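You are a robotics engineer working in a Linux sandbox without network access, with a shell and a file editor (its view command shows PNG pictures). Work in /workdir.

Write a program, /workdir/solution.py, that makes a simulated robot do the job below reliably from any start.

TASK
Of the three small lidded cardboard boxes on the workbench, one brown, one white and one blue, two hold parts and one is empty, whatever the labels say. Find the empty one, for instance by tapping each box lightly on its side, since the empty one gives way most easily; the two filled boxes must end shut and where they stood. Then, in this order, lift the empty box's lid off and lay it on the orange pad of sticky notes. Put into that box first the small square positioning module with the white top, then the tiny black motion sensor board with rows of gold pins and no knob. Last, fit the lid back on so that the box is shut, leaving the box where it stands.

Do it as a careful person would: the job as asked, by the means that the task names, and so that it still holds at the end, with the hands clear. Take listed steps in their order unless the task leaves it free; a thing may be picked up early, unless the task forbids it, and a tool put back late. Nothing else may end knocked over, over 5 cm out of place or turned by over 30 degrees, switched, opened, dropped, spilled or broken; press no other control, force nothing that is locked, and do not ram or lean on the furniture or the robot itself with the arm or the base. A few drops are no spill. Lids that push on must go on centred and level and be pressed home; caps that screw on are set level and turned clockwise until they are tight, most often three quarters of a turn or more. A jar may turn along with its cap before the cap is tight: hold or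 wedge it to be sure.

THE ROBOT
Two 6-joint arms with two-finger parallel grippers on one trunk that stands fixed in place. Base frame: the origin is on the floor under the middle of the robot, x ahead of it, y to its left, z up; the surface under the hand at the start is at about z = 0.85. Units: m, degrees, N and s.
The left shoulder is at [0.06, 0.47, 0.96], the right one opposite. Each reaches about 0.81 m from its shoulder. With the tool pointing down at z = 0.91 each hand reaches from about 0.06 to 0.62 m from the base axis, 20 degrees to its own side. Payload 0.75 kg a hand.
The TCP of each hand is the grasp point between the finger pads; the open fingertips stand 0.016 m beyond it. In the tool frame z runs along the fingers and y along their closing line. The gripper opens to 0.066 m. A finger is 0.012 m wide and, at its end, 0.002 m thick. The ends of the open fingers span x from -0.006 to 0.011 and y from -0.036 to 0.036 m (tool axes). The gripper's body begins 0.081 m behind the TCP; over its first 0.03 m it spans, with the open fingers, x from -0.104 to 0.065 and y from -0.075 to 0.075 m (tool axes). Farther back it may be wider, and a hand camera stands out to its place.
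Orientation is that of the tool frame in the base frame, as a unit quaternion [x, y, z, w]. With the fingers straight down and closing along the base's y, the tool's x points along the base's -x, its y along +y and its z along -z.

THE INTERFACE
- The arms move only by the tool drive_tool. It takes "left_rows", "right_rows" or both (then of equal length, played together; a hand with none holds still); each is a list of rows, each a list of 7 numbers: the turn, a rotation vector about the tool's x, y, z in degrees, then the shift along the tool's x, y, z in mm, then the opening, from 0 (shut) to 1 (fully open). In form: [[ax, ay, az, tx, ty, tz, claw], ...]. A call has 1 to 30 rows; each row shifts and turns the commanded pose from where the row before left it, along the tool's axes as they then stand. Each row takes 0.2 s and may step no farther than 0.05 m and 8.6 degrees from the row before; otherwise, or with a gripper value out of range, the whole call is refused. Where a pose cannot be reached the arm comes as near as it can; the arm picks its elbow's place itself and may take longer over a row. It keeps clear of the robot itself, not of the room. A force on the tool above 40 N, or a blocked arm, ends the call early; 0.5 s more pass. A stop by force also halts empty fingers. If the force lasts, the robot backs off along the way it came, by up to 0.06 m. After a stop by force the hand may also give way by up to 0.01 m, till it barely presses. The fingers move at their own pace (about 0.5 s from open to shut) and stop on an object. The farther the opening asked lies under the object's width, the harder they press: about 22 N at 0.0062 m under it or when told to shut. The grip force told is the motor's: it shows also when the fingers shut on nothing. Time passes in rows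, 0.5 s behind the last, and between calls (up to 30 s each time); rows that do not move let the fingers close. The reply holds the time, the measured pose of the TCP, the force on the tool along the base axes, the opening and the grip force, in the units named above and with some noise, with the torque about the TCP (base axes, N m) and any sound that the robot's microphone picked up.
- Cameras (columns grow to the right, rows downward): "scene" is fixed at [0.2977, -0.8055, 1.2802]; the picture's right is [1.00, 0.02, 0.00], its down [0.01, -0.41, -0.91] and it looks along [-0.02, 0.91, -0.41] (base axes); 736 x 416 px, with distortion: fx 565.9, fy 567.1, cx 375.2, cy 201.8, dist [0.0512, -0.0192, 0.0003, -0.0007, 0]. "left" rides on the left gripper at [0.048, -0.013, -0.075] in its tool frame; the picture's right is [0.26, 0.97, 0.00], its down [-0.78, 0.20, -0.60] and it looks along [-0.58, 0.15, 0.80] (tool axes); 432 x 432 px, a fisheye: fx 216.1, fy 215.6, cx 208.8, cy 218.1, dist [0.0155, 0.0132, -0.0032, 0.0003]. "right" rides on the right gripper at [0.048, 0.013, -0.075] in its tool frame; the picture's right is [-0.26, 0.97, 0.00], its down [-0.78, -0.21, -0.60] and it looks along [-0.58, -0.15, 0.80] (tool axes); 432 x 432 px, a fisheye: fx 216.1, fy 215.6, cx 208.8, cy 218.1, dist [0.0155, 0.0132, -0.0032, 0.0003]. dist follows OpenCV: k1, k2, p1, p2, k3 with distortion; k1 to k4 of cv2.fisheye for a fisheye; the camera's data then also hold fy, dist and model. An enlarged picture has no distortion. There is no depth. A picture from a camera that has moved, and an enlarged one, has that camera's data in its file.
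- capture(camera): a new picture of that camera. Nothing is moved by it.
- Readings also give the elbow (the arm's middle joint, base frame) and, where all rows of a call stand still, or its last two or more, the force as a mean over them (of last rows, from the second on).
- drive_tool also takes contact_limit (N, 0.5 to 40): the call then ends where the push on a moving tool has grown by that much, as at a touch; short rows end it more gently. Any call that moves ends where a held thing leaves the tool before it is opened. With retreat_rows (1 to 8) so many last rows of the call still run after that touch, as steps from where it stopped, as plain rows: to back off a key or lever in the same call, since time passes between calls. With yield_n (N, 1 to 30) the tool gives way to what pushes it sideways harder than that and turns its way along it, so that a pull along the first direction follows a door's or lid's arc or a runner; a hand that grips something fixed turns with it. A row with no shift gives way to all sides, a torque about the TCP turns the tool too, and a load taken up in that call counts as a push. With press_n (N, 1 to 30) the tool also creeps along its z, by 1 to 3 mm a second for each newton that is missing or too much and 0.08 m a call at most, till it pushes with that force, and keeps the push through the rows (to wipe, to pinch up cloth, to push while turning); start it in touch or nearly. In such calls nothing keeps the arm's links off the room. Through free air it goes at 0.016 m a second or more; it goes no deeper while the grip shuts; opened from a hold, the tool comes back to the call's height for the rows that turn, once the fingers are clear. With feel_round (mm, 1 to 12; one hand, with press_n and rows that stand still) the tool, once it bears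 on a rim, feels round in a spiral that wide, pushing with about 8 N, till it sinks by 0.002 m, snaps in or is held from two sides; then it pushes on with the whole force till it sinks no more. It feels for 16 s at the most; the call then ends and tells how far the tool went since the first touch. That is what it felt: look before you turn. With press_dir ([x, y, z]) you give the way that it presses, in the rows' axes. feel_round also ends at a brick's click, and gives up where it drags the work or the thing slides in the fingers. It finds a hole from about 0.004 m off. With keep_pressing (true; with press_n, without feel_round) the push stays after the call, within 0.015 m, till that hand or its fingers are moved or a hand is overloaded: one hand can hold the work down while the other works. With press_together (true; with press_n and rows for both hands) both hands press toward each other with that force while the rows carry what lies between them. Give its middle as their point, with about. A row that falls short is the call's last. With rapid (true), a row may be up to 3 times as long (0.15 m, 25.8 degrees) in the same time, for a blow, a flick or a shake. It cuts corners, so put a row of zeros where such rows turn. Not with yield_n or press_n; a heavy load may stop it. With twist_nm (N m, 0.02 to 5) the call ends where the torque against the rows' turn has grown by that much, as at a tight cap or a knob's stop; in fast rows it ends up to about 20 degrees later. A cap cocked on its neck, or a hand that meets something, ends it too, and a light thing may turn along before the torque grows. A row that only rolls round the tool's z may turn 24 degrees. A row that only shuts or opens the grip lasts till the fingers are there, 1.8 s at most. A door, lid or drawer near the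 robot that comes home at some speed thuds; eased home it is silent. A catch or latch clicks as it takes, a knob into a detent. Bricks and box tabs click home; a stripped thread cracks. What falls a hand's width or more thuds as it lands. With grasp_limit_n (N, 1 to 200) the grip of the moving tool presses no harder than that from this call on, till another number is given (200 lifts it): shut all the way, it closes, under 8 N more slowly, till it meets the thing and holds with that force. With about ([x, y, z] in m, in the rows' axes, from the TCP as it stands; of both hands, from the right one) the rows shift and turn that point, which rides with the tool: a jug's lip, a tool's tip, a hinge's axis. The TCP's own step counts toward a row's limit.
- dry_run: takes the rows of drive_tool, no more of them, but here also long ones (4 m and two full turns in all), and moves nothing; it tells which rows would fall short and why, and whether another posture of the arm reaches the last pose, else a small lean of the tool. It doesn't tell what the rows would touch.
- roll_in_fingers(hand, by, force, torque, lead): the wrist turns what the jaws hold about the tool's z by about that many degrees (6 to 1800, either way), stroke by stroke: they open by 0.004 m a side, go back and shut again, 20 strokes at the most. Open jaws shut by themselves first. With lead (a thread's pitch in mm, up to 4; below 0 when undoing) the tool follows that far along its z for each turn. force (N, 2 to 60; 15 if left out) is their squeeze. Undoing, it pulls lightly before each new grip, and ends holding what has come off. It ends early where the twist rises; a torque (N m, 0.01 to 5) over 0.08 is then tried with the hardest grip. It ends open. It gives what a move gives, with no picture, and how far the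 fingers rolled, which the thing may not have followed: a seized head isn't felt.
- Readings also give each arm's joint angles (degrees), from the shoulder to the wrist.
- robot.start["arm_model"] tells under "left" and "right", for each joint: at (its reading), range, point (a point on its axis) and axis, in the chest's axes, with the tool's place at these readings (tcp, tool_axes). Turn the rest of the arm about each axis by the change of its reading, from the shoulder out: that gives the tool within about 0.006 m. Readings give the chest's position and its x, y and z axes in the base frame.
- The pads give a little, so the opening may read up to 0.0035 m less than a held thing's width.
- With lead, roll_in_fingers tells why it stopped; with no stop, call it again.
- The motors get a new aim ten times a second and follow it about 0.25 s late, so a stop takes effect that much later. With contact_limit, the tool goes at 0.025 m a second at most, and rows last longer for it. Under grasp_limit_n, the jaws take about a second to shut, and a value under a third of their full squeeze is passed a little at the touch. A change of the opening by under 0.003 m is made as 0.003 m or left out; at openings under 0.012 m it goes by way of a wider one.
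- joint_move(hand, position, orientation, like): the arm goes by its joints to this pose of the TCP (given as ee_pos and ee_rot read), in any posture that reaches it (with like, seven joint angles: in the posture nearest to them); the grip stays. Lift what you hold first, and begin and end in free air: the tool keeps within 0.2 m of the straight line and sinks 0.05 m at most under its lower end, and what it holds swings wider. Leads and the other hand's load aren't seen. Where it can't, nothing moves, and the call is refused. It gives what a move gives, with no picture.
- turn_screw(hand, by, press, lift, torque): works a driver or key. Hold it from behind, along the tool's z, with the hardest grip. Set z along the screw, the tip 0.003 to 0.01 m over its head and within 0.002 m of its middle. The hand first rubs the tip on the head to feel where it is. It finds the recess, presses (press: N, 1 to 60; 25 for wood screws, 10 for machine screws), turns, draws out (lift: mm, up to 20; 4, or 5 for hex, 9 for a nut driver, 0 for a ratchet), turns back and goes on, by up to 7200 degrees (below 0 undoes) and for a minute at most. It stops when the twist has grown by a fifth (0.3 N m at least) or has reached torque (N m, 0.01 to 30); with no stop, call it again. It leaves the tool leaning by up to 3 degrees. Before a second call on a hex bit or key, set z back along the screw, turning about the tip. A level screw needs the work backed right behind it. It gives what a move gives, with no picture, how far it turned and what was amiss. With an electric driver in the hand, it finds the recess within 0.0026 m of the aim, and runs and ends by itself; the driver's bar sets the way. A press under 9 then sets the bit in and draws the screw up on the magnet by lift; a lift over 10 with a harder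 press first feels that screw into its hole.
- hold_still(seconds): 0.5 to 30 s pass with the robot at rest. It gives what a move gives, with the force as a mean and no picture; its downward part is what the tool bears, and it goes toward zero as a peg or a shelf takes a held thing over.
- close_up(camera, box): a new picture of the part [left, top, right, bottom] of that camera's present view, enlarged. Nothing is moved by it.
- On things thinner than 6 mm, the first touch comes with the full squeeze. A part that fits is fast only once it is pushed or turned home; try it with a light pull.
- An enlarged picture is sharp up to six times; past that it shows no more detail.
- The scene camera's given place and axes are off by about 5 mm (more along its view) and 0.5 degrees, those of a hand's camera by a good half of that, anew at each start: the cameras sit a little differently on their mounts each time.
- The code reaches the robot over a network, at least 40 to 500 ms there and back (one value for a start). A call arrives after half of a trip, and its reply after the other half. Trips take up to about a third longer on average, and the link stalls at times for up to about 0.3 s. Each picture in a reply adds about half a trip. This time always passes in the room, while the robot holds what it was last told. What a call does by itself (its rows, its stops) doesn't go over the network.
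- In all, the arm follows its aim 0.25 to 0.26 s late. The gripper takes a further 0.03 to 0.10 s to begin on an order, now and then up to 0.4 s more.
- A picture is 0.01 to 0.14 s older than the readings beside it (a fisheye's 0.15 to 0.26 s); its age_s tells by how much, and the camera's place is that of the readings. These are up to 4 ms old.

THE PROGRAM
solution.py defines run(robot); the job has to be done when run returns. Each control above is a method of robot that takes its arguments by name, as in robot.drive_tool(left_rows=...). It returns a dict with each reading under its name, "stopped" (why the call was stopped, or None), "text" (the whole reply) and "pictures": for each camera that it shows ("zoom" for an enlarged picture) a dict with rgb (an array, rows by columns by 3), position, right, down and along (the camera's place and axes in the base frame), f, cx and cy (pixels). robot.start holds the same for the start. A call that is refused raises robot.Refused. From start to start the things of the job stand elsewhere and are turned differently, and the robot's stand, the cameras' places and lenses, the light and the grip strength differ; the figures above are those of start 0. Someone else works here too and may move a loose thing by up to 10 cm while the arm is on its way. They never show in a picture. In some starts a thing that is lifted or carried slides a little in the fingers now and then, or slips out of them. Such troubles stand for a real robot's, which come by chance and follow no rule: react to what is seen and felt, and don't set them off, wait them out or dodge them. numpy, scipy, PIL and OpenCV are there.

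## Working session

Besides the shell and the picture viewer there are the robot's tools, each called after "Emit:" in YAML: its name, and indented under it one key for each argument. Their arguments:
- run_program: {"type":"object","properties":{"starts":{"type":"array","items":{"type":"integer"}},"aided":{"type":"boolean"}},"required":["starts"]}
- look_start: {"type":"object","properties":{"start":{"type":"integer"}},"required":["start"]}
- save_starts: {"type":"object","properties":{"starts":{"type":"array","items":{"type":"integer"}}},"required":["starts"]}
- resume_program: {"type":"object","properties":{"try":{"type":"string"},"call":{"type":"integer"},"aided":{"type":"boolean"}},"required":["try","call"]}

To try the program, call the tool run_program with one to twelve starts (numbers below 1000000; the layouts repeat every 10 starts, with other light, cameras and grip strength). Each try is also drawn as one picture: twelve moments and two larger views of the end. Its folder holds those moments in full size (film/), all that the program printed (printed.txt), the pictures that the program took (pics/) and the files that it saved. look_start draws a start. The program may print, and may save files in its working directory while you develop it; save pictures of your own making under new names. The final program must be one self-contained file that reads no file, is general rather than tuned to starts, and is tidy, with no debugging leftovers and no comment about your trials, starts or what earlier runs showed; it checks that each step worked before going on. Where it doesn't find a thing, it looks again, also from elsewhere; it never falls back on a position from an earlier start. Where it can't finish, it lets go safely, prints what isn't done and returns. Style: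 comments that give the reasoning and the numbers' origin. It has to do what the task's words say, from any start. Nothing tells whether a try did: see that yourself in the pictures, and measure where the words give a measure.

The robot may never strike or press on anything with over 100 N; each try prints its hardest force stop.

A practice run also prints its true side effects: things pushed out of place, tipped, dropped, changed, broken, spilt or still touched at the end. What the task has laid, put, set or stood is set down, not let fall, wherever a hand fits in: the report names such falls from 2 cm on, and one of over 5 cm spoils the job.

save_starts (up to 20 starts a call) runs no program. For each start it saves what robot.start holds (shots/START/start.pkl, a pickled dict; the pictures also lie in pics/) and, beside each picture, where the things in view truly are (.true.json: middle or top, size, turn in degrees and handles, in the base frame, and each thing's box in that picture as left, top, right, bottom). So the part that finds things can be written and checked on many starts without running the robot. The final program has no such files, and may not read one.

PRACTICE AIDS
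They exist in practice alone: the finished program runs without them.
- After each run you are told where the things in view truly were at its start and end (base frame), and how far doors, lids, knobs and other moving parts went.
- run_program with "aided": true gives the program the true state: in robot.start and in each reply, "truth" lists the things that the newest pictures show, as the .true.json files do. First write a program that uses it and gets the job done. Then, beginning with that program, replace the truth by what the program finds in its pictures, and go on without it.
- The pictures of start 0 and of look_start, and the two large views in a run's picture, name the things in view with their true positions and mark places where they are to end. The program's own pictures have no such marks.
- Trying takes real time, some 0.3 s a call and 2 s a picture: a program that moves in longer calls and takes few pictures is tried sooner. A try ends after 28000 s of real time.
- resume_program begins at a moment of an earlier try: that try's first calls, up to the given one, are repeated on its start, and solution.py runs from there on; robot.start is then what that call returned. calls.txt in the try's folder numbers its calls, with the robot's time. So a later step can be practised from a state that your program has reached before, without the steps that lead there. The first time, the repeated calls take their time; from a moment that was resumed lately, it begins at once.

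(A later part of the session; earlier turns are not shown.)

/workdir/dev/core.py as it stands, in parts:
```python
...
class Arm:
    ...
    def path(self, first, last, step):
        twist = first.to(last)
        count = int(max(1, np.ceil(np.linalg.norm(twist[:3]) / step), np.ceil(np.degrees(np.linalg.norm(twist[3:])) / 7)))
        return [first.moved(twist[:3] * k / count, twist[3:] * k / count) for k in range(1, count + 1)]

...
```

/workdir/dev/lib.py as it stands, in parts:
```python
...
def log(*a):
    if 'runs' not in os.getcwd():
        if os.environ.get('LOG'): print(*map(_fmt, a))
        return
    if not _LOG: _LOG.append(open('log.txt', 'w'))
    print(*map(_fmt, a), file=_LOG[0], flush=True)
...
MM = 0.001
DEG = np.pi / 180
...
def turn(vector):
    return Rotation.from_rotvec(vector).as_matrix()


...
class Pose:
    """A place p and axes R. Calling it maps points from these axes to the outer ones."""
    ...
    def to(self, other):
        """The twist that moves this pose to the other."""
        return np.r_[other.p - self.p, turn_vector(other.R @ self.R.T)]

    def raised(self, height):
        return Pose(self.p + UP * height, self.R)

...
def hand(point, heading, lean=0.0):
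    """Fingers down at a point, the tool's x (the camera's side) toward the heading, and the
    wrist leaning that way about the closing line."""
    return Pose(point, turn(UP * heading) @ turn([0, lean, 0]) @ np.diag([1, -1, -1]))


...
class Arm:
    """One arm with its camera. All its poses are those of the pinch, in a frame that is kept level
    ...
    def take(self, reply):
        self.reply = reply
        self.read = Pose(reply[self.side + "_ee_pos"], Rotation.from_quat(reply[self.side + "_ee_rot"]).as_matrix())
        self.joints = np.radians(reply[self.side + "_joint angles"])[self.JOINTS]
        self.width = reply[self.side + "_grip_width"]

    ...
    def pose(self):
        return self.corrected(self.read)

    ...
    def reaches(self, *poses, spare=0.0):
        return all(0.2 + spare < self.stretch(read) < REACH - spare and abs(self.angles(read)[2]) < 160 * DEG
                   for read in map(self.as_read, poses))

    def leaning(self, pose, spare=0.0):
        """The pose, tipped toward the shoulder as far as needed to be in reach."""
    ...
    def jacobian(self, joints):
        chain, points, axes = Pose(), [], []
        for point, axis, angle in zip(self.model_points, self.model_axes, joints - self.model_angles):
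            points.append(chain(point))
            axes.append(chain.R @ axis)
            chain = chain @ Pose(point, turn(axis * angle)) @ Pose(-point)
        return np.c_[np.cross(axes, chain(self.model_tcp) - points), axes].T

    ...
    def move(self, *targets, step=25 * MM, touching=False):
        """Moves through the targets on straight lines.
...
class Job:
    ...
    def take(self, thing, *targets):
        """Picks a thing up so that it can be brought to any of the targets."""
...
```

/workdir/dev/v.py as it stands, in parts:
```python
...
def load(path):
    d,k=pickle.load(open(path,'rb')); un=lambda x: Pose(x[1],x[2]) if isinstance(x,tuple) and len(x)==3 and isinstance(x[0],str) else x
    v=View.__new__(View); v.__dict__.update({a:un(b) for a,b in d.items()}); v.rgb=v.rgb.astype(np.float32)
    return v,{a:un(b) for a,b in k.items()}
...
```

View /workdir/dev/m1.png

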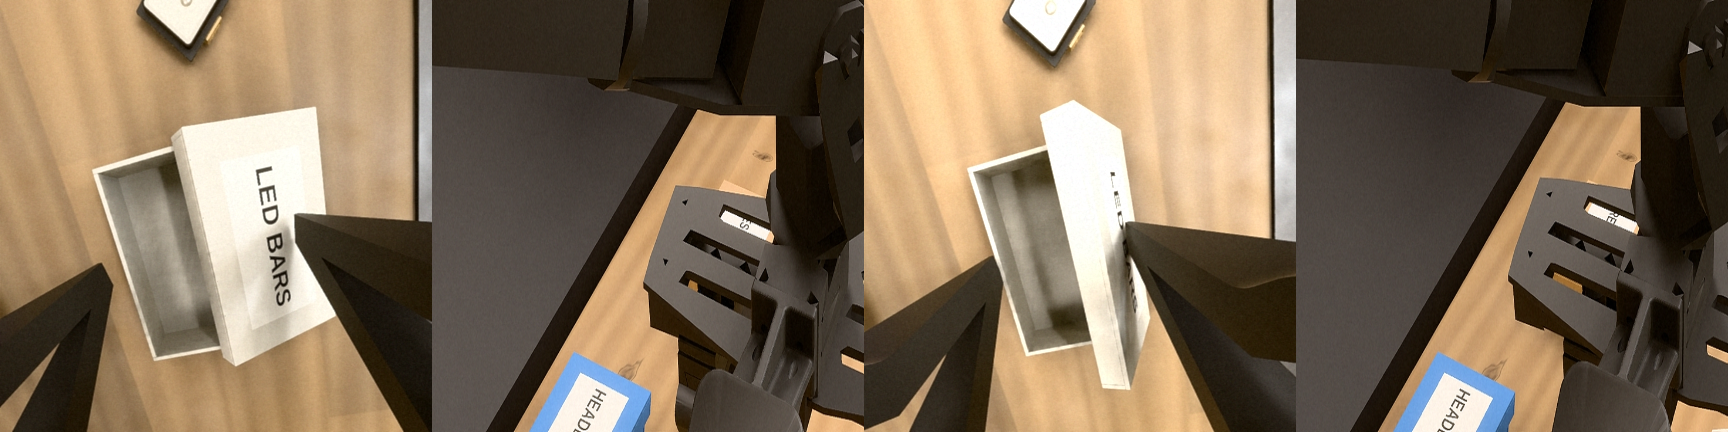

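```bash
cd /workdir/dev; cat > j.py <<'EOF'
import glob,sys,numpy as np
np.set_printoptions(precision=2,suppress=True,linewidth=200)
def loadJ(pat):
    R=[]
    for f in sorted(glob.glob(f'/workdir/runs/{pat}*/log.txt')):
        for l in open(f):
            if l.startswith('J '):
                w=l.split(); x=np.array(w[3:],float)
                R.append(dict(run=f.split('/')[-2],side=w[1],touch=int(w[2]),reach=x[0],j0=x[1:7],j=x[7:13],rn=x[13:19],sag=x[19:25],fr=x[25:31],miss=x[31:37],t=x[37:43],n=x[43]))
    return R
if __name__=='__main__':
    R=[r for p in sys.argv[1:] for r in loadJ(p) if not r['touch']]
    print(len(R))
    for k in range(6):
        print('joint',k)
        for run in sorted({(r['run'],r['side']) for r in R}):
            S=[r for r in R if (r['run'],r['side'])==run]
            o=''
            for t in(1,-1):
                T=[r for r in S if r['t'][k]==t]
                lag=np.array([r['miss'][k]+r['sag'][k]+t*r['fr'][k] for r in T]); m=np.array([r['miss'][k] for r in T])
                if len(T)>2: o+=f'  {t:+d}: n{len(T):3d} lag {lag.mean():+.2f}±{lag.std():.2f} miss {m.mean():+.2f}±{m.std():.2f}'
            print(' ',run[0],run[1][0],o)
EOF
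python3 j.py 017 018_start1 018_start3 018_start4 018_start5 | grep -v '017_start[13]'
```

```text
432
joint 0
  017_start2 l   +1: n  5 lag +0.45±0.25 miss -0.04±0.32  -1: n  8 lag +1.02±0.67 miss +0.68±0.55
  017_start2 r   +1: n 22 lag +0.06±0.15 miss -0.01±0.19  -1: n 21 lag -0.16±0.32 miss -0.01±0.31
  018_start1 l   +1: n 16 lag +0.08±0.14 miss -0.02±0.19  -1: n 27 lag +0.26±0.44 miss +0.10±0.44
  018_start1 r   +1: n 18 lag +0.29±0.23 miss +0.02±0.24  -1: n 25 lag +0.20±0.41 miss +0.09±0.44
  018_start3 l   +1: n 15 lag +0.22±0.36 miss -0.04±0.45  -1: n 20 lag +1.04±0.34 miss +0.26±0.41
  018_start3 r   +1: n 18 lag +0.40±0.32 miss -0.01±0.38  -1: n 26 lag +0.60±0.64 miss +0.21±0.48
  018_start4 l   +1: n 18 lag +0.16±0.10 miss +0.00±0.12  -1: n 18 lag +0.04±0.31 miss +0.08±0.33
  018_start4 r   +1: n  3 lag +0.75±0.62 miss +0.37±0.70  -1: n  3 lag +0.72±0.62 miss +0.72±0.74
  018_start5 l   +1: n  5 lag +0.36±0.30 miss -0.07±0.39  -1: n  8 lag +0.87±0.59 miss +0.60±0.60
  018_start5 r   +1: n 25 lag +0.07±0.21 miss -0.02±0.18  -1: n 22 lag -0.01±0.31 miss +0.06±0.30
joint 1
  017_start2 l   +1: n  7 lag +0.82±0.32 miss +0.18±0.49  -1: n  6 lag -0.43±0.17 miss -0.02±0.27
  017_start2 r   +1: n 32 lag +0.33±0.39 miss +0.00±0.25  -1: n 20 lag -1.39±0.83 miss +0.01±0.18
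  018_start1 l   +1: n 32 lag +0.54±0.21 miss +0.01±0.22  -1: n 18 lag -1.25±0.77 miss -0.01±0.17
  018_start1 r   +1: n 33 lag +0.37±0.26 miss +0.01±0.22  -1: n 18 lag -1.32±0.75 miss -0.02±0.17
  018_start3 l   +1: n 15 lag +0.66±0.24 miss +0.03±0.40  -1: n 20 lag -0.77±0.38 miss -0.00±0.25
  018_start3 r   +1: n 24 lag +0.73±0.36 miss +0.05±0.46  -1: n 22 lag -0.98±0.54 miss -0.03±0.33
  018_start4 l   +1: n 35 lag +0.71±0.20 miss +0.02±0.21  -1: n 15 lag -1.21±0.52 miss +0.04±0.19
  018_start4 r   -1: n  4 lag -1.09±0.77 miss -0.07±0.04
  018_start5 l   +1: n  7 lag +0.93±0.32 miss +0.16±0.43  -1: n  6 lag -0.52±0.19 miss -0.08±0.25
  018_start5 r   +1: n 34 lag +0.64±0.28 miss +0.03±0.28  -1: n 23 lag -1.34±0.68 miss +0.02±0.24
joint 2
  017_start2 l   +1: n  7 lag -0.09±0.22 miss -0.03±0.22  -1: n  6 lag -0.49±0.60 miss -0.18±0.63
  017_start2 r   +1: n 34 lag +0.59±0.40 miss -0.01±0.33  -1: n 18 lag -0.18±0.44 miss -0.00±0.35
  018_start1 l   +1: n 31 lag +0.36±0.34 miss -0.02±0.21  -1: n 18 lag -0.26±0.40 miss -0.03±0.28
  018_start1 r   +1: n 31 lag +0.60±0.40 miss +0.02±0.27  -1: n 19 lag -0.22±0.42 miss -0.04±0.32
  018_start3 l   +1: n 20 lag +0.15±0.23 miss -0.01±0.26  -1: n 15 lag -0.46±0.42 miss -0.12±0.42
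  018_start3 r   +1: n 26 lag +0.28±0.28 miss +0.04±0.32  -1: n 20 lag -0.59±0.45 miss -0.16±0.48
  018_start4 l   +1: n 31 lag +0.06±0.32 miss -0.03±0.24  -1: n 19 lag -0.71±0.38 miss -0.06±0.38
  018_start4 r   +1: n  3 lag +0.23±0.18 miss -0.10±0.27  -1: n  3 lag -0.00±0.65 miss +0.06±0.48
  018_start5 l   +1: n  7 lag -0.06±0.27 miss -0.07±0.35  -1: n  6 lag -0.29±0.78 miss +0.05±0.80
  018_start5 r   +1: n 38 lag +0.25±0.30 miss +0.00±0.26  -1: n 19 lag -0.45±0.45 miss -0.07±0.42
joint 3
  017_start2 l   +1: n  6 lag -0.61±0.60 miss -0.49±0.63  -1: n  6 lag -0.95±0.41 miss -0.23±0.18
  017_start2 r   +1: n 15 lag +0.77±0.43 miss +0.09±0.47  -1: n 21 lag +0.14±0.42 miss +0.08±0.46
  018_start1 l   +1: n 21 lag +0.16±0.40 miss -0.08±0.47  -1: n 10 lag -0.44±0.47 miss +0.01±0.45
  018_start1 r   +1: n 22 lag +0.13±0.29 miss -0.05±0.35  -1: n 21 lag -0.41±0.41 miss -0.05±0.45
  018_start3 l   +1: n 11 lag -0.28±0.38 miss -0.18±0.42  -1: n 16 lag -0.78±0.41 miss -0.07±0.49
  018_start3 r   +1: n  9 lag +0.22±0.38 miss -0.03±0.44  -1: n 30 lag -0.90±0.38 miss -0.10±0.39
  018_start4 l   +1: n 15 lag +0.24±0.37 miss -0.12±0.42  -1: n 19 lag -0.08±0.22 miss +0.03±0.21
  018_start4 r   -1: n  3 lag -0.92±0.38 miss -0.42±0.52
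  018_start5 l   +1: n  5 lag -0.09±0.63 miss -0.29±0.68  -1: n  5 lag -1.03±0.37 miss -0.41±0.32
  018_start5 r   +1: n 23 lag +0.13±0.32 miss -0.07±0.38  -1: n 19 lag -0.30±0.34 miss +0.01±0.34
joint 4
  017_start2 l   +1: n 11 lag +0.30±0.40 miss +0.05±0.49
  017_start2 r   +1: n 19 lag +0.25±0.27 miss +0.05±0.32  -1: n 30 lag -0.49±0.32 miss -0.04±0.34
  018_start1 l   +1: n 23 lag +0.32±0.31 miss +0.06±0.37  -1: n 21 lag -0.21±0.22 miss -0.01±0.21
  018_start1 r   +1: n 23 lag +0.25±0.29 miss +0.06±0.36  -1: n 27 lag -0.53±0.23 miss -0.06±0.27
  018_start3 l   +1: n 24 lag +0.21±0.30 miss +0.05±0.35  -1: n  9 lag +0.07±0.20 miss +0.07±0.18
  018_start3 r   +1: n 30 lag +0.12±0.26 miss +0.03±0.29  -1: n 12 lag -0.40±0.26 miss -0.06±0.29
  018_start4 l   +1: n 16 lag +0.22±0.26 miss +0.07±0.25  -1: n 27 lag -0.03±0.23 miss +0.00±0.23
  018_start4 r   +1: n  4 lag +0.12±0.29 miss +0.08±0.39
  018_start5 l   +1: n 11 lag -0.03±0.39 miss -0.02±0.45
  018_start5 r   +1: n 20 lag +0.24±0.25 miss +0.06±0.31  -1: n 36 lag -0.27±0.23 miss -0.03±0.25
joint 5
  017_start2 l   +1: n  4 lag +0.49±0.23 miss +0.12±0.12  -1: n  9 lag +0.84±0.63 miss +0.46±0.68
  017_start2 r   +1: n 21 lag -0.23±0.32 miss -0.07±0.27  -1: n 14 lag -0.10±0.40 miss +0.01±0.38
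  018_start1 l   +1: n 12 lag +0.04±0.28 miss -0.03±0.31  -1: n 26 lag +0.17±0.48 miss +0.03±0.50
  018_start1 r   +1: n 16 lag +0.28±0.30 miss +0.05±0.31  -1: n 28 lag +0.19±0.31 miss +0.07±0.32
  018_start3 l   +1: n  9 lag +0.49±0.30 miss +0.05±0.38  -1: n 26 lag +0.74±0.48 miss +0.13±0.55
  018_start3 r   +1: n 19 lag +0.53±0.42 miss +0.09±0.44  -1: n 22 lag +0.65±0.55 miss +0.16±0.55
  018_start4 l   +1: n 20 lag +0.01±0.28 miss -0.02±0.25  -1: n 14 lag -0.11±0.37 miss +0.10±0.40
  018_start4 r   +1: n  3 lag +0.84±0.55 miss +0.49±0.64  -1: n  3 lag +0.63±0.62 miss +0.63±0.72
  018_start5 l   +1: n  4 lag +0.28±0.31 miss +0.05±0.27  -1: n  9 lag +0.66±0.67 miss +0.44±0.78
  018_start5 r   +1: n 21 lag +0.06±0.27 miss -0.02±0.24  -1: n 25 lag -0.15±0.33 miss +0.03±0.33
```

```bash
cd /workdir/dev; cat > j2.py <<'EOF'
from j import *
from lib import *
import pickle
np.set_printoptions(precision=2,suppress=True,linewidth=200)
class Rb: pass
def arm(s,side):
    r=Rb(); r.start=pickle.load(open(f'/workdir/shots/{s}/start.pkl','rb')); return Arm(r,side)
def fk(a,joints):
    chain=Pose()
    for point,axis,angle in zip(a.model_points,a.model_axes,joints-a.model_angles):
        chain=chain@Pose(point,turn(axis*angle))@Pose(-point)
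    return chain
if __name__=='__main__':
  R=[r for p in sys.argv[1:] for r in loadJ(p) if not r['touch']]
  for run in sorted({(r['run'],r['side']) for r in R}):
    S=[r for r in R if (r['run'],r['side'])==run]
    if len(S)<12: continue
    a=arm(int(run[0].split('start')[1]),run[1]); A=[];y=[];ks=[]
    for r in S:
        q=r['j']*DEG; Ji=np.linalg.inv(a.jacobian(q)); p=fk(a,q)(a.model_tcp)-a.read.p
        Ad=np.eye(6); Ad[:3,3:]=np.cross(np.eye(3),p).T; Ad[:,:3]*=MM; Ad[:,3:]*=DEG
        X=Ji@Ad/DEG; u=r['reach']-.45
        for k in range(6):
            t=r['t'][k]
            if t==0: continue
            e=np.eye(6)[k]
            A.append(np.r_[X[k],e*t,e[1:5],e[1:3]*u,e[1:3]*u*t]); y.append(r['miss'][k]+r['sag'][k]+t*r['fr'][k]); ks.append(k)
    A=np.array(A);y=np.array(y);ks=np.array(ks)
    prior=np.r_[[5]*3,[1]*3,[1]*6,[1]*4,[10]*4]
    th=np.linalg.solve(A.T@A/.04+np.diag(1/prior**2),A.T@y/.04); res=y-A@th
    print(run,len(S),'start off',a.read.to(hand(a.read.p,np.pi))[3:]/DEG)
    print('   xi',th[:6],'fr',th[6:12],'sag',th[12:16],th[16:],'res',np.array([res[ks==k].std() for k in range(6)]))
EOF
python3 j2.py 017_start2 018
```

```text
('017_start2', 'left') 13 start off [-0.8  -0.34  0.23]
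   xi [-0.68 -0.08 -8.98  1.45  0.57 -0.01] fr [0.03 0.11 0.23 0.11 0.22 0.06] sag [-0.05 -0.37  0.15 -0.61] [ 1.03 -2.01 -1.91 -0.4 ] res [0.25 0.23 0.38 0.07 0.28 0.31]
('017_start2', 'right') 53 start off [ 0.46 -0.57 -0.  ]
   xi [ 0.56 -0.21 -9.23 -0.54  1.27  0.06] fr [0.16 1.09 0.43 0.19 0.29 0.04] sag [-1.47 -0.51  0.04  0.1 ] [-3.31  0.02  1.28 -0.42] res [0.17 0.17 0.27 0.13 0.22 0.27]
('018_start1', 'left') 51 start off [-0.57 -0.46  0.11]
   xi [-0.04 -0.04 -7.68  1.    0.84 -0.04] fr [0.03 1.16 0.36 0.26 0.17 0.08] sag [-1.24 -0.39  0.08 -0.06] [-3.61  0.11  1.91 -0.8 ] res [0.1  0.16 0.18 0.11 0.17 0.21]
('018_start1', 'right') 53 start off [ 0.57 -0.46 -0.  ]
   xi [-0.98  0.3  -7.69 -0.86  0.7  -0.06] fr [0.12 1.11 0.47 0.2  0.3  0.1 ] sag [-1.2  -0.68  0.02  0.17] [-4.58  0.36  1.85  0.17] res [0.11 0.15 0.2  0.11 0.15 0.19]
('018_start3', 'left') 35 start off [-0.57 -0.34 -0.  ]
   xi [-0.77 -1.33 -6.78  1.08  0.61 -0.01] fr [-0.18  1.11  0.45  0.22  0.07 -0.02] sag [-1.02 -0.38  0.07 -0.15] [-3.52 -0.8   2.48  0.32] res [0.23 0.18 0.3  0.12 0.22 0.23]
('018_start3', 'right') 48 start off [ 0.57 -0.34 -0.  ]
   xi [ 0.23  1.82 -7.86 -0.98  0.67 -0.02] fr [0.04 1.17 0.49 0.39 0.18 0.05] sag [-1.23 -0.39  0.03 -0.14] [-4.04 -0.14  1.69  0.33] res [0.31 0.27 0.34 0.17 0.24 0.29]
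('018_start4', 'left') 50 start off [-0.46 -0.46  0.11]
   xi [ 0.2  -1.99 -7.51  0.26  1.23  0.09] fr [0.14 1.07 0.41 0.19 0.12 0.11] sag [-1.28 -0.36 -0.66  0.06] [-3.59  2.71  1.66 -0.96] res [0.13 0.18 0.3  0.14 0.23 0.16]
('018_start5', 'left') 13 start off [-0.57 -0.34  0.11]
   xi [  0.28  -0.36 -12.52   1.25   0.71  -0.09] fr [ 0.07  0.14  0.21  0.27 -0.01  0.04] sag [-0.08 -0.78  0.15  0.16] [ 1.01 -0.84 -3.33 -1.11] res [0.19 0.25 0.49 0.11 0.32 0.19]
('018_start5', 'right') 58 start off [ 0.34 -0.34 -0.23]
   xi [ 1.45  0.26 -5.26 -0.75  0.58  0.12] fr [0.11 1.15 0.32 0.19 0.23 0.15] sag [-1.21 -0.31  0.11 -0.01] [-2.93 -0.45  1.69 -0.29] res [0.11 0.25 0.3  0.12 0.21 0.16]
```

```bash
cd /workdir; cat > solution.py <<'EOF'
import sys; sys.path.insert(0,'/workdir/dev')
from lib import *
def run(robot):
    rng=np.random.default_rng(int(os.getcwd().split('start')[-1]))
    arms=[Arm(robot,s) for s in('left','right')]
    def home(a):
        p=hand([0.28,0.45*a.sign,1.07],np.pi)
        a.take(robot.joint_move(hand=a.side,position=p.p.tolist(),orientation=Rotation.from_matrix(p.R).as_quat().tolist(),like=a.reply[a.side+'_joint angles']))
        a.aim=p; log('home',a.side,a.read.to(p)[:3]/MM,a.read.to(p)[3:]/DEG,a.reply['stopped'],a.reply['clock'])
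    for a in arms: home(a)
    for a in arms:
        for i in range(10):
            while 1:
                p=hand([rng.uniform(.24,.44),a.sign*rng.uniform(-.06,.33),.93],rng.uniform(0,2*np.pi))
                p=a.leaning(p,20*MM)
                if a.reaches(p,p.raised(-.03)) and p.tilt<25*DEG: break
            for q,st in((p,.035),(p@Pose([.03,-.04*a.sign,0]),.025),(p.raised(-.015),.01),(p.raised(-.03),.01),(p.raised(-.03),.01)):
                a.learnt*=0
                a.move(q,step=st); log('M',a.pose.to(q)[:3]/MM)
        a.move(hand([0.28,0.45*a.sign,1.05],np.pi),step=.035)
EOF
```

```text
(no output)
```

Emit:
run_program:
  starts: [1,3,5,6]

```text
start 1: the program ran to its end; ended at 288 s after 111 calls; force stops 0; side effects: none; picture: runs/020_start1/film.png
truly, at the start (base frame, m): 
truly, at the end (base frame, m): box lid middle [0.38, 0.039, 0.869], turned -90.0 degrees; sticky notes middle [0.293, -0.118, 0.855], turned 144.0 degrees; positioning module middle [0.432, 0.132, 0.853], turned -139.0 degrees; parts box middle [0.38, 0.039, 0.861], turned -90.0 degrees; motion sensor board middle [0.378, -0.123, 0.856], turned 39.0 degrees; box lid middle [0.28, 0.199, 0.869], turned -90.0 degrees; parts box middle [0.28, 0.199, 0.861], turned -90.0 degrees; probe lead middle [0.542, 0.474, 0.857]; brass tip cleaner middle [0.56, -0.56, 0.863], turned -90.0 degrees; soldering iron middle [0.629, -0.475, 0.891], turned 0.0 degrees; iron cord middle [0.551, -0.632, 0.857]; probe lead middle [0.61, 0.445, 0.86]; solder spool middle [0.57, -0.655, 0.888], turned to -0.0 degrees (shut 0.0, open 360.0); solder reel stand middle [0.57, -0.655, 0.874], turned -90.0 degrees; test probe middle [0.615, 0.315, 0.857], turned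 -90.0 degrees; header board middle [0.63, -0.345, 0.858], turned -90.0 degrees
truly, parts that move: encoder knob turns from 0 (shut) to 360 (open) degrees: 0 at the start, 0 to 0 on the way, 0 at the end; meter dial turns from -60 (shut) to 60 (open) degrees: -60 at the start, -60 to -60 on the way, -60 at the end; servo tester switch turns from -12 (shut) to 12 (open) degrees: -12 at the start, -12 to -12 on the way, -12 at the end; servo tester dial turns from -90 (shut) to 90 (open) degrees: 0 at the start, 0 to 0 on the way, 0 at the end; solder spool turns from 0 (shut) to 360 (open) degrees: -0 at the start, -0 to -0 on the way, -0 at the end

start 3: the program ran to its end; ended at 286 s after 108 calls; force stops 0; side effects: none; picture: runs/020_start3/film.png
truly, at the start (base frame, m): box lid middle [0.38, 0.044, 0.869], turned -90.0 degrees; sticky notes middle [0.256, -0.132, 0.855], turned -22.0 degrees; positioning module middle [0.328, 0.102, 0.853], turned 42.0 degrees; parts box middle [0.38, 0.044, 0.861], turned -90.0 degrees; motion sensor board middle [0.392, -0.116, 0.856], turned -65.0 degrees; box lid middle [0.25, 0.044, 0.869], turned -90.0 degrees; parts box middle [0.25, 0.044, 0.861], turned -90.0 degrees; box lid middle [0.28, 0.204, 0.869], turned -90.0 degrees; parts box middle [0.28, 0.204, 0.861], turned -90.0 degrees; black lead middle [0.499, -0.083, 0.864]; red lead middle [0.503, 0.095, 0.865]; encoder knob middle [0.509, -0.031, 0.875], turned to 0.0 degrees (shut 0.0, open 360.0); rotary encoder middle [0.513, -0.031, 0.859], turned -87.0 degrees; display module middle [0.513, 0.016, 0.854], turned -88.0 degrees; protective film middle [0.513, 0.012, 0.86], turned -88.0 degrees; charger board middle [0.516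, -0.01, 0.854], turned -89.0 degrees
truly, at the end (base frame, m): box lid middle [0.38, 0.044, 0.869], turned -90.0 degrees; sticky notes middle [0.256, -0.132, 0.855], turned -22.0 degrees; positioning module middle [0.328, 0.102, 0.853], turned 42.0 degrees; parts box middle [0.38, 0.044, 0.861], turned -90.0 degrees; motion sensor board middle [0.432, -0.034, 0.856], turned -59.0 degrees; box lid middle [0.28, 0.204, 0.869], turned -90.0 degrees; parts box middle [0.28, 0.204, 0.861], turned -90.0 degrees; probe lead middle [0.542, 0.474, 0.857]; brass tip cleaner middle [0.56, -0.56, 0.863], turned -90.0 degrees; soldering iron middle [0.629, -0.475, 0.891], turned 0.0 degrees; iron cord middle [0.552, -0.632, 0.857]; probe lead middle [0.61, 0.445, 0.86]; solder spool middle [0.57, -0.655, 0.888], turned to -0.0 degrees (shut 0.0, open 360.0); solder reel stand middle [0.57, -0.655, 0.874], turned -90.0 degrees; test probe middle [0.615, 0.315, 0.857], turned -90.0 degrees; header board middle [0.63, -0.345, 0.858], turned -90.0 degrees
truly, parts that move: encoder knob turns from 0 (shut) to 360 (open) degrees: 0 at the start, 0 to 0 on the way, 0 at the end; servo tester switch turns from -12 (shut) to 12 (open) degrees: -12 at the start, -12 to -12 on the way, -12 at the end; servo tester dial turns from -90 (shut) to 90 (open) degrees: 0 at the start, 0 to 0 on the way, 0 at the end; solder spool turns from 0 (shut) to 360 (open) degrees: -0 at the start, -0 to -0 on the way, -0 at the end

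start 5: the program ran to its end; ended at 295 s after 111 calls; force stops 0; side effects: none; picture: runs/020_start5/film.png
truly, at the start (base frame, m): 
truly, at the end (base frame, m): box lid middle [0.38, -0.055, 0.869], turned -90.0 degrees; sticky notes middle [0.239, -0.156, 0.855], turned -21.0 degrees; positioning module middle [0.329, 0.006, 0.853], turned 70.0 degrees; parts box middle [0.38, -0.055, 0.861], turned -90.0 degrees; motion sensor board middle [0.421, -0.284, 0.856], turned -56.0 degrees; probe lead middle [0.542, 0.524, 0.857]; brass tip cleaner middle [0.56, -0.51, 0.863], turned -90.0 degrees; solder wire middle [0.538, -0.602, 0.876]; iron cord middle [0.552, -0.582, 0.857]; solder spool middle [0.57, -0.605, 0.888], turned to -0.0 degrees (shut 0.0, open 360.0); soldering iron middle [0.629, -0.425, 0.891], turned 0.0 degrees; solder reel stand middle [0.57, -0.605, 0.874], turned -90.0 degrees; box lid middle [0.28, 0.105, 0.869], turned -90.0 degrees; parts box middle [0.28, 0.105, 0.861], turned -90.0 degrees; red lead middle [0.503, 0.145, 0.865]; iron rest middle [0.657, -0.425, 0.876], turned -90.0 degrees
truly, parts that move: servo tester switch turns from -12 (shut) to 12 (open) degrees: -12 at the start, -12 to -12 on the way, -12 at the end; encoder knob turns from 0 (shut) to 360 (open) degrees: 0 at the start, 0 to 0 on the way, 0 at the end; servo tester dial turns from -90 (shut) to 90 (open) degrees: 0 at the start, 0 to 0 on the way, 0 at the end; solder spool turns from 0 (shut) to 360 (open) degrees: -0 at the start, -0 to -0 on the way, -0 at the end

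start 6: the program ran to its end; ended at 302 s after 109 calls; force stops 0; side effects: none; picture: runs/020_start6/film.png
truly, at the start (base frame, m): 
truly, at the end (base frame, m): box lid middle [0.38, 0.191, 0.869], turned -90.0 degrees; sticky notes middle [0.305, 0.008, 0.855], turned -172.0 degrees; positioning module middle [0.421, 0.283, 0.853], turned -79.0 degrees; parts box middle [0.38, 0.191, 0.861], turned -90.0 degrees; motion sensor board middle [0.416, 0.037, 0.856], turned 147.0 degrees; box lid middle [0.28, 0.351, 0.869], turned -90.0 degrees; parts box middle [0.28, 0.351, 0.861], turned -90.0 degrees; box lid middle [0.25, 0.191, 0.869], turned -90.0 degrees; probe lead middle [0.542, 0.474, 0.857]; parts box middle [0.25, 0.191, 0.861], turned -90.0 degrees; brass tip cleaner middle [0.56, -0.56, 0.863], turned -90.0 degrees; soldering iron middle [0.629, -0.475, 0.891], turned 0.0 degrees; solder wire middle [0.538, -0.652, 0.876]; probe lead middle [0.61, 0.445, 0.86]; iron cord middle [0.551, -0.632, 0.857]; solder spool middle [0.57, -0.655, 0.888], turned to -0.0 degrees (shut 0.0, open 360.0)
truly, parts that move: solder spool turns from 0 (shut) to 360 (open) degrees: -0 at the start, -0 to -0 on the way, -0 at the end; encoder knob turns from 0 (shut) to 360 (open) degrees: 0 at the start, 0 to 0 on the way, 0 at the end; servo tester switch turns from -12 (shut) to 12 (open) degrees: -12 at the start, -12 to -12 on the way, -12 at the end; servo tester dial turns from -90 (shut) to 90 (open) degrees: 0 at the start, 0 to 0 on the way, 0 at the end
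```

```bash
cd /workdir/dev; grep home ../runs/020*/log.txt; python3 j2.py 020
```

```text
../runs/020_start1/log.txt:home left [-2.3  1.8  4. ] [-0.  -1.3 -0. ] None 1.70
../runs/020_start1/log.txt:home right [-2.5 -1.6  3.6] [-0.  -1.3 -0.2] None 3.40
../runs/020_start3/log.txt:home left [-1.7  1.5  3.7] [-0.2 -1.1 -0. ] None 1.90
../runs/020_start3/log.txt:home right [-2.  -1.5  3.9] [ 0.1 -1.1  0.1] None 3.90
../runs/020_start5/log.txt:home left [-2.2  1.3  4.7] [-0.  -1.6  0.2] None 2.20
../runs/020_start5/log.txt:home right [-2.3 -1.2  4.4] [ 0.2 -1.1  0.2] None 3.80
../runs/020_start6/log.txt:home left [-2.4  1.5  4.3] [-0.1 -1.3  0.1] None 1.50
../runs/020_start6/log.txt:home right [-1.6 -1.9  3.5] [ 0.2 -1.1 -0. ] None 3.90
('020_start1', 'left') 51 start off [-0.57 -0.46  0.11]
   xi [-0.19  0.25  2.92  0.04 -0.18 -0.13] fr [0.17 1.03 0.38 0.22 0.16 0.22] sag [-0.99 -0.22  0.15 -0.19] [-2.88 -0.62  1.39 -0.46] res [0.1  0.21 0.25 0.11 0.22 0.25]
('020_start1', 'right') 51 start off [ 0.57 -0.46 -0.  ]
   xi [ 0.47  0.06  2.66  0.24 -0.12  0.09] fr [0.18 1.   0.42 0.23 0.03 0.17] sag [-1.08  0.04  0.01 -0.29] [-2.96  0.39  1.24 -0.21] res [0.08 0.18 0.16 0.12 0.15 0.16]
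('020_start3', 'left') 51 start off [-0.57 -0.34 -0.  ]
   xi [-1.09  0.57  0.57  0.17  0.24  0.04] fr [0.15 0.96 0.36 0.15 0.15 0.15] sag [-1.18 -0.48 -0.12 -0.16] [-1.69 -2.62  2.39  0.13] res [0.08 0.38 0.58 0.14 0.35 0.18]
('020_start3', 'right') 51 start off [ 0.57 -0.34 -0.  ]
   xi [ 0.59  0.75  1.58 -0.15  0.2  -0.  ] fr [0.16 1.06 0.4  0.2  0.11 0.19] sag [-1.33  0.28 -0.06 -0.7 ] [-2.89  0.34  1.36 -0.57] res [0.1  0.23 0.22 0.11 0.16 0.18]
('020_start5', 'left') 51 start off [-0.57 -0.34  0.11]
   xi [ 0.12 -0.27  2.12  0.1  -0.34 -0.07] fr [0.14 1.14 0.34 0.26 0.08 0.17] sag [-1.2   0.12  0.24 -0.38] [-3.09 -0.59  0.76  0.4 ] res [0.1  0.27 0.33 0.12 0.21 0.19]
('020_start5', 'right') 51 start off [ 0.34 -0.34 -0.23]
   xi [-0.37 -0.13  2.34  0.58  0.13 -0.17] fr [0.12 1.05 0.25 0.21 0.05 0.13] sag [-1.06  0.17 -0.35 -0.44] [-3.52  1.34  0.84 -0.65] res [0.1  0.21 0.27 0.12 0.24 0.17]
('020_start6', 'left') 51 start off [-0.34 -0.23 -0.  ]
   xi [-0.13 -0.5  -4.4   0.33 -0.08 -0.02] fr [0.15 1.11 0.39 0.17 0.03 0.15] sag [-1.64 -0.78  0.27  0.53] [-2.82 -0.81  1.66  0.13] res [0.15 0.26 0.23 0.12 0.2  0.22]
('020_start6', 'right') 51 start off [ 0.69 -0.34 -0.11]
   xi [ 0.25 -0.09 -0.49  0.15  0.17  0.03] fr [0.18 1.01 0.33 0.19 0.06 0.22] sag [-1.25 -0.61 -0.23  0.19] [-3.36 -0.35  1.94  0.31] res [0.2  0.21 0.28 0.11 0.26 0.26]
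```

```bash
cd /workdir/dev; cat > j3.py <<'EOF'
from j2 import *
R=[r for r in loadJ('020')]
arms={}
for i,r in enumerate(R):
    key=(r['run'],r['side'])
    if key not in arms: arms[key]=arm(int(r['run'].split('start')[1]),r['side']); cnt=0
    r['kind']=cnt%5 if cnt<50 else 0; cnt+=1
    a=arms[key]; q=r['j']*DEG; J=a.jacobian(q); r['J']=J; r['key']=key
    tool=fk(a,q); tcp=tool(a.model_tcp); z=tool.R@a.read.R[:,2]; x=tool.R@a.read.R[:,0]
    r['lag']=r['miss']+r['sag']+r['t']*r['fr']
    r['gt']=J[2]; r['gz']=np.cross(J[3:].T,z)[:,2]; r['gx']=np.cross(J[3:].T,x)[:,2]   # lever of tcp, tool z, tool x
    r['gw']=r['gt']-.2*r['gz']
for k in range(6):
    S=[r for r in R if r['t'][k]!=0]
    for name,fe in(('const',lambda r:[1,r['t'][k]]),('reach',lambda r:[1,r['t'][k],r['reach']-.45,(r['reach']-.45)*r['t'][k]]),
       ('+lean',lambda r:[1,r['t'][k],r['reach']-.45,(r['reach']-.45)*r['t'][k],r['gz'][k],r['gx'][k]]),
       ('+run',lambda r:[1,r['t'][k],r['reach']-.45,(r['reach']-.45)*r['t'][k],r['gz'][k],r['gx'][k],r['t'][k]*np.exp(-abs(r['rn'][k])/1.)])):
        A=np.array([fe(r) for r in S],float); y=np.array([r['lag'][k] for r in S]); th=np.linalg.solve(A.T@A+1e-4*np.eye(A.shape[1]),A.T@y); res=y-A@th
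        kinds=np.array([r['kind'] for r in S])
        print(k,name,th,'res',np.array([res[kinds==c].std() for c in range(5)]),'mean',np.array([(res*A[:,1])[kinds==c].mean() for c in range(5)]))
    print('   per arm',np.array([res[[r['key']==key for r in S]].mean() for key in arms]),np.array([(res*A[:,1])[[r['key']==key for r in S]].mean() for key in arms]))
EOF
python3 j3.py; grep -h '^M' ../runs/020_start3/log.txt | head -30
```

```text
0 const [-0.    0.16] res [0.17 0.19 0.1  0.07 0.07] mean [ 0.01  0.   -0.01  0.   -0.01]
0 reach [ 0.    0.16  0.1  -0.05] res [0.17 0.19 0.1  0.07 0.07] mean [ 0.01  0.   -0.01  0.01 -0.01]
0 +lean [ 0.    0.16  0.1  -0.05  0.    0.  ] res [0.17 0.19 0.1  0.07 0.07] mean [ 0.01  0.   -0.01  0.01 -0.01]
0 +run [ 0.    0.17  0.09 -0.05  0.    0.   -0.01] res [0.17 0.19 0.1  0.08 0.07] mean [ 0.    0.   -0.01  0.01 -0.  ]
   per arm [ 0.02 -0.05  0.04  0.02  0.06 -0.06  0.04 -0.08] [ 0.01  0.03  0.   -0.02 -0.02 -0.02 -0.02  0.04]
1 const [-1.25  1.02] res [0.52 0.56 0.4  0.18 0.35] mean [-0.1   0.01  0.09  0.06 -0.05]
1 reach [-1.27  1.05 -3.1   1.32] res [0.3  0.4  0.22 0.2  0.2 ] mean [ 0.06  0.07  0.07 -0.12 -0.08]
1 +lean [-1.27  1.05 -2.94  1.34  0.25  0.03] res [0.3  0.39 0.22 0.2  0.2 ] mean [ 0.06  0.07  0.06 -0.13 -0.08]
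1 +run [-1.28  1.14 -3.28  1.47  0.29  0.02 -0.31] res [0.29 0.39 0.2  0.13 0.19] mean [-0.    0.   -0.01 -0.01  0.02]
   per arm [ 0.01  0.05 -0.08  0.01 -0.01 -0.04 -0.07  0.14] [-0.03 -0.04 -0.08  0.01  0.1   0.02  0.07 -0.05]
2 const [-0.27  0.36] res [0.38 0.69 0.28 0.25 0.24] mean [ 0.04 -0.04 -0.    0.02 -0.03]
2 reach [-0.28  0.36 -0.09 -0.42] res [0.38 0.68 0.28 0.24 0.24] mean [ 0.03 -0.04  0.    0.04 -0.03]
2 +lean [-0.3   0.36 -0.38 -0.4  -0.47 -0.02] res [0.38 0.67 0.28 0.24 0.24] mean [ 0.04 -0.04 -0.01  0.04 -0.03]
2 +run [-0.31  0.4  -0.35 -0.45 -0.46 -0.02 -0.15] res [0.37 0.68 0.27 0.23 0.24] mean [ 0.02 -0.07 -0.03  0.05  0.03]
   per arm [-0.14 -0.03  0.14  0.05 -0.03  0.16  0.12 -0.27] [ 0.04  0.07 -0.08  0.06  0.01 -0.08  0.   -0.03]
3 const [-0.    0.22] res [0.14 0.12 0.13 0.16 0.14] mean [-0.04  0.04 -0.01  0.04  0.02]
3 reach [ 0.    0.22 -0.23  0.2 ] res [0.13 0.12 0.13 0.15 0.15] mean [-0.03  0.03 -0.01  0.03  0.02]
3 +lean [-0.    0.23 -0.2   0.27 -7.43 -0.03] res [0.12 0.13 0.11 0.14 0.13] mean [-0.04  0.07 -0.01  0.   -0.  ]
3 +run [-0.    0.22 -0.18  0.29 -7.02 -0.03  0.03] res [0.12 0.13 0.11 0.14 0.13] mean [-0.03  0.07 -0.01 -0.   -0.01]
   per arm [-0.01  0.05  0.02 -0.02 -0.08  0.11 -0.02 -0.  ] [-0.01  0.04 -0.06  0.    0.06  0.04 -0.04 -0.03]
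4 const [-0.06  0.07] res [0.25 0.38 0.23 0.25 0.22] mean [-0.02 -0.04 -0.02  0.04  0.06]
4 reach [-0.06  0.07  0.03 -0.23] res [0.26 0.38 0.23 0.24 0.22] mean [-0.02 -0.04 -0.02  0.04  0.06]
4 +lean [-0.04  0.06  0.35 -0.33  0.55 -0.  ] res [0.26 0.37 0.22 0.23 0.23] mean [-0.03 -0.04 -0.01  0.05  0.05]
4 +run [-0.04  0.05  0.36 -0.31  0.55 -0.    0.08] res [0.26 0.37 0.22 0.23 0.22] mean [-0.02 -0.04 -0.    0.06  0.01]
   per arm [ 0.22  0.02 -0.04 -0.01  0.06 -0.17 -0.13  0.09] [-0.01 -0.03  0.01  0.03 -0.01  0.06 -0.02 -0.04]
5 const [-0.01  0.18] res [0.23 0.25 0.2  0.23 0.2 ] mean [-0.01 -0.01 -0.04  0.06  0.17]
5 reach [-0.01  0.17  0.5  -0.05] res [0.23 0.25 0.2  0.21 0.19] mean [-0.01 -0.01 -0.03  0.05  0.16]
5 +lean [-0.01  0.17  0.47 -0.06  0.62  0.18] res [0.23 0.25 0.2  0.21 0.19] mean [-0.01 -0.01 -0.03  0.05  0.16]
5 +run [-0.01  0.15  0.44 -0.12  1.03  0.18  0.13] res [0.23 0.25 0.2  0.2  0.14] mean [ 0.01 -0.01 -0.02 -0.02  0.09]
   per arm [-0.04 -0.12  0.06  0.06  0.09 -0.03  0.07 -0.12] [ 0.04  0.02 -0.02  0.01 -0.   -0.05 -0.04  0.04]
M [ 1.4 -2.2 11.5]
M [ 1.7 -0.6  6.3]
M [ 2.2 -2.3  5.7]
M [ 1.6 -3.9 11.3]
M [ 1.1 -3.1  8.2]
M [ 2.1 -2.1  7.8]
M [ 0.3 -2.6  7.2]
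M [ 0.3 -3.1 11.8]
M [ 0.9 -2.6  5.6]
M [ 0.  -2.2  3.9]
M [-0.4 -2.3  5.7]
M [ 0.4 -2.8  8.9]
M [ 0.5 -1.2  6.6]
M [ 0.8 -2.7  7.2]
M [ 0.8 -1.   6.6]
M [ 0.5 -1.1  6.2]
M [ 3.5 -2.2  8.1]
M [ 0.6 -1.7  5.3]
M [ 1.4 -1.5  5.5]
M [ 1.1 -0.7  4.1]
M [ 3.3 -2.4  9.4]
M [ 1.  -2.8  8.7]
M [ 1.7 -2.3 10.1]
M [ 2.9 -1.7  5.8]
M [ 1.2 -3.1  4.7]
M [ 1.2 -2.6  7.1]
M [ 0.7 -2.4  7.8]
M [ 0.6 -4.2  9.6]
M [-0.3 -1.7  0.8]
M [ 0.8 -1.7  2.7]
```

```bash
cd /workdir/dev; cat > j4.py <<'EOF'
exec(open('j3.py').read().split('for k in range(6)')[0])
def model(r):
    u=r['reach']-.45
    return np.array([0,-1.27-3.1*u,-.3,0,-.05,0]),np.array([.16,1.05+1.3*u,.36,.22,.07,.17])
for c in range(5):
    E=[]
    for r in R:
        if r['kind']!=c: continue
        s,f=model(r); res=np.where(r['t']!=0,r['lag']-s-r['t']*f,r['miss']); r['res']=res
        E.append(np.r_[r['J']@res*DEG/MM][:3])
    E=np.array(E); print(c,'xy pct',np.percentile(np.hypot(E[:,0],E[:,1]),[50,90,100]),'z',np.percentile(E[:,2],[0,10,50,90,100]))
for r in sorted([r for r in R if r['kind']==1],key=lambda r:-abs(r['res'][2]))[:14]: print(f"{r['reach']:.2f}",r['rn'],r['t'],r['res'],(r['J']@r['res']*DEG/MM)[:3])
EOF
python3 j4.py
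```

```text
0 xy pct [1.11 2.42 4.39] z [-3.48 -1.78  0.17  2.4   3.18]
1 xy pct [1.22 2.05 4.85] z [-3.98 -1.4   0.6   2.81  4.81]
2 xy pct [0.96 1.83 3.04] z [-2.49 -0.71  0.71  3.46  5.68]
3 xy pct [0.77 1.36 2.21] z [-6.61 -3.62 -0.63  1.11  2.32]
4 xy pct [0.9  1.53 2.02] z [-5.82 -3.61 -0.85  0.97  3.64]
0.57 [ -0.38  12.45 -28.54   0.13  14.54  -0.28] [-1.  1. -1.  0.  1. -1.] [ 0.14 -2.19  4.42 -0.02 -2.19  0.16] [-2.27  0.68 -0.49]
0.57 [  0.8   14.41 -29.3   -0.01  13.77   0.72] [ 1.  1. -1. -0.  1.  1.] [ 0.02 -1.22  2.44 -0.03 -0.99 -0.13] [-0.71  1.21 -0.18]
0.57 [ -1.48  14.25 -27.91  -0.13  12.52  -1.45] [-1.  1. -1. -0.  1. -1.] [ 0.14  0.8  -1.2  -0.05  0.69  0.1 ] [-0.92 -0.87 -1.92]
0.56 [  3.97   9.06 -19.82  -1.37   9.62   4.4 ] [ 1.  1. -1. -1.  1.  1.] [ 0.15  0.81 -1.13 -0.19  0.52  0.11] [-0.17 -1.7  -2.29]
0.57 [  0.56  14.3  -27.31  -0.    11.87   0.81] [ 1.  1. -1. -0.  1.  1.] [-0.02  0.48 -1.08  0.09  0.58 -0.08] [0.19 0.62 0.83]
0.56 [  1.1   12.73 -23.29  -0.     9.4    0.94] [ 1.  1. -1. -0.  1.  1.] [ 0.02 -0.64  0.84 -0.1  -0.49 -0.07] [-0.29  0.64  1.9 ]
0.52 [ -2.15   9.01 -16.01   0.32   5.91  -1.76] [-1.  1. -1.  1.  1. -1.] [ 0.   -0.28  0.76  0.07 -0.59 -0.01] [-0.82 -0.48 -1.39]
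0.57 [  2.26  12.59 -25.79  -0.71  12.02   2.46] [ 1.  1. -1. -1.  1.  1.] [ 0.09  0.44 -0.69 -0.1   0.38 -0.09] [-0.17 -0.75 -0.83]
0.50 [ 5.72 -2.94  3.23  0.19 -1.58  5.85] [ 1. -1.  1.  1. -1.  1.] [ 0.   -0.58  0.67 -0.24 -0.54 -0.13] [0.25 1.12 1.54]
0.48 [  0.57 -10.04  20.01  -0.42 -11.18   0.51] [ 1. -1.  1. -1. -1.  1.] [ 0.13 -0.62  0.64 -0.17 -0.48  0.43] [-1.31  0.44  2.62]
0.46 [ 6.09  1.78 -4.7  -0.05  1.61  6.01] [ 1.  1. -1. -0.  1.  1.] [-0.1   0.11 -0.61  0.13  0.6  -0.47] [ 0.85 -0.25  2.24]
0.53 [ 5.53  1.85 -4.37 -0.14  1.7   5.79] [ 1.  1. -1. -0.  1.  1.] [ 0.18 -0.42  0.61 -0.13 -0.31  0.31] [-1.67  0.14  0.67]
0.44 [-2.43 -9.78 13.91  0.01 -4.95 -2.4 ] [-1. -1.  1.  0. -1. -1.] [ 0.02 -0.04 -0.59  0.01  0.54 -0.05] [0.45 1.02 3.25]
0.53 [ 5.4  -1.05 -0.28 -1.22 -0.36  5.63] [ 1. -1. -1. -1. -1.  1.] [-0.17 -0.19  0.58  0.01 -0.19 -0.23] [ 0.8   2.11 -1.45]
```

```bash
cd /workdir/dev; cat > j5.py <<'EOF'
exec(open('j3.py').read().split('for k in range(6)')[0])
def sim(kind,short=0,p0=.15,q=.03,sp=.8,sr=.3,g=(.35,.15)):
    E=[]
    for key in arms:
        x=np.zeros(12); P=np.eye(12)*p0**2
        for r in (r for r in R if r['key']==key):
            u=r['reach']-.45; t=r['t']*(1-short*np.exp(-abs(r['rn'])/1.))
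            s,f=np.array([0,-1.27-3.1*u,-.3,0,-.05,0]),np.array([.16,(1.05+1.3*u)*(1+short/3),.36,.22,.07,.17])
            res=r['lag']-s-x[:6]-t*(f+x[6:]); J=r['J']*np.r_[[DEG/MM]*3,1,1,1][:,None]
            E.append(np.r_[r['kind'],(J@np.where(t!=0,res,r['miss']))[:3]])
            if kind=='gain': x+=np.r_[g[0]*abs(t)*np.clip(res,-.5,.5),g[1]*t*np.clip(res,-.5,.5)]
            if kind=='kf':
                H=J@np.c_[np.eye(6),np.diag(t)]; P=P+np.eye(12)*q**2
                N=np.diag(np.repeat([sp,sr],3)**2)+J@np.diag((t==0)*f**2)@J.T
                K=P@H.T@np.linalg.inv(H@P@H.T+N); x=x+K@J@res; P=P-K@H@P
    E=np.array(E); o=''
    for c in((0,1),(2,),(3,),(4,)):
        e=E[np.isin(E[:,0],c)]; o+=f" | xy {np.percentile(np.hypot(e[:,1],e[:,2]),[50,90,100]).round(1)} z {np.percentile(abs(e[:,3]),[50,90,100]).round(1)}"
    print(kind,short,p0,q,g,o)
for sh in(0,.25):
    sim('none',sh); sim('gain',sh); sim('gain',sh,g=(.25,.1)); sim('kf',sh); sim('kf',sh,q=.06); sim('kf',sh,q=.1)
EOF
python3 j5.py
```

```text
none 0 0.15 0.03 (0.35, 0.15)  | xy [1.1 2.2 4.9] z [1.2 2.8 4.8] | xy [1.  1.8 3. ] z [1.  3.5 5.7] | xy [0.8 1.4 2.2] z [1.1 3.6 6.6] | xy [0.9 1.5 2. ] z [1.2 3.6 5.8]
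gain 0 0.15 0.03 (0.35, 0.15)  | xy [1.2 2.4 4.6] z [1.3 3.  5.7] | xy [1.1 2.  3.7] z [1.1 3.5 6.3] | xy [0.8 1.6 2.5] z [1.2 4.6 8.3] | xy [1.3 2.  3.1] z [1.4 3.5 4.6]
gain 0 0.15 0.03 (0.25, 0.1)  | xy [1.2 2.2 4.3] z [1.1 3.  5. ] | xy [0.9 1.9 3.6] z [1.  3.7 6.1] | xy [0.8 1.4 2.1] z [1.  4.3 7.7] | xy [1.1 1.8 2.6] z [1.4 3.7 4.2]
kf 0 0.15 0.03 (0.35, 0.15)  | xy [1.1 2.3 4.4] z [1.1 3.1 5.7] | xy [1.1 2.1 3. ] z [1.  3.3 7.6] | xy [0.8 1.5 2.2] z [1.2 5.3 8.4] | xy [0.9 1.6 2.6] z [1.5 3.  3.9]
kf 0 0.15 0.06 (0.35, 0.15)  | xy [1.2 2.4 4.1] z [1.1 3.4 6.9] | xy [1.1 2.2 3.4] z [1.  3.7 8.5] | xy [0.8 1.6 2.5] z [1.2 5.7 9. ] | xy [1.  1.7 2.7] z [1.1 2.8 4.1]
kf 0 0.15 0.1 (0.35, 0.15)  | xy [1.2 2.4 4.3] z [1.1 3.5 7.4] | xy [1.2 2.3 3.7] z [1.1 3.9 9.1] | xy [0.9 1.6 2.7] z [1.2 5.9 9.3] | xy [1.  1.8 2.8] z [1.1 2.8 4.9]
none 0.25 0.15 0.03 (0.35, 0.15)  | xy [1.2 2.2 4.8] z [1.1 2.5 6. ] | xy [1.  1.8 3. ] z [1.3 2.7 4.8] | xy [0.8 1.4 2.3] z [1.2 2.8 4.9] | xy [0.8 1.2 2.1] z [0.9 2.6 5.5]
gain 0.25 0.15 0.03 (0.35, 0.15)  | xy [1.2 2.3 4.7] z [1.1 2.7 4.7] | xy [1.1 2.1 3.8] z [1.3 3.  4.2] | xy [0.8 1.4 2.5] z [1.3 3.2 6.2] | xy [0.9 1.6 2.5] z [1.1 2.9 5.9]
gain 0.25 0.15 0.03 (0.25, 0.1)  | xy [1.1 2.2 4.4] z [0.9 2.8 5.1] | xy [0.9 1.9 3.7] z [1.1 3.  4.1] | xy [0.7 1.3 2.2] z [1.3 3.  5.6] | xy [0.9 1.5 2.1] z [1.  2.7 5.6]
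kf 0.25 0.15 0.03 (0.35, 0.15)  | xy [1.  2.3 4.4] z [1.  2.7 4.2] | xy [1.  2.  2.9] z [0.8 3.1 6.1] | xy [0.7 1.3 2.1] z [1.4 3.2 5.9] | xy [0.9 1.4 2. ] z [1.2 2.5 6. ]
kf 0.25 0.15 0.06 (0.35, 0.15)  | xy [1.1 2.3 4.1] z [1.  2.8 5.1] | xy [1.1 2.  3.3] z [1.  3.3 6.8] | xy [0.8 1.4 2.5] z [1.6 3.6 6.5] | xy [0.9 1.6 2. ] z [1.1 2.5 6.1]
kf 0.25 0.15 0.1 (0.35, 0.15)  | xy [1.2 2.3 3.9] z [1.  2.9 5.6] | xy [1.1 2.1 3.6] z [1.1 3.3 7.3] | xy [0.8 1.5 2.7] z [1.6 3.7 7. ] | xy [1.  1.7 2. ] z [1.  2.6 6.1]
```

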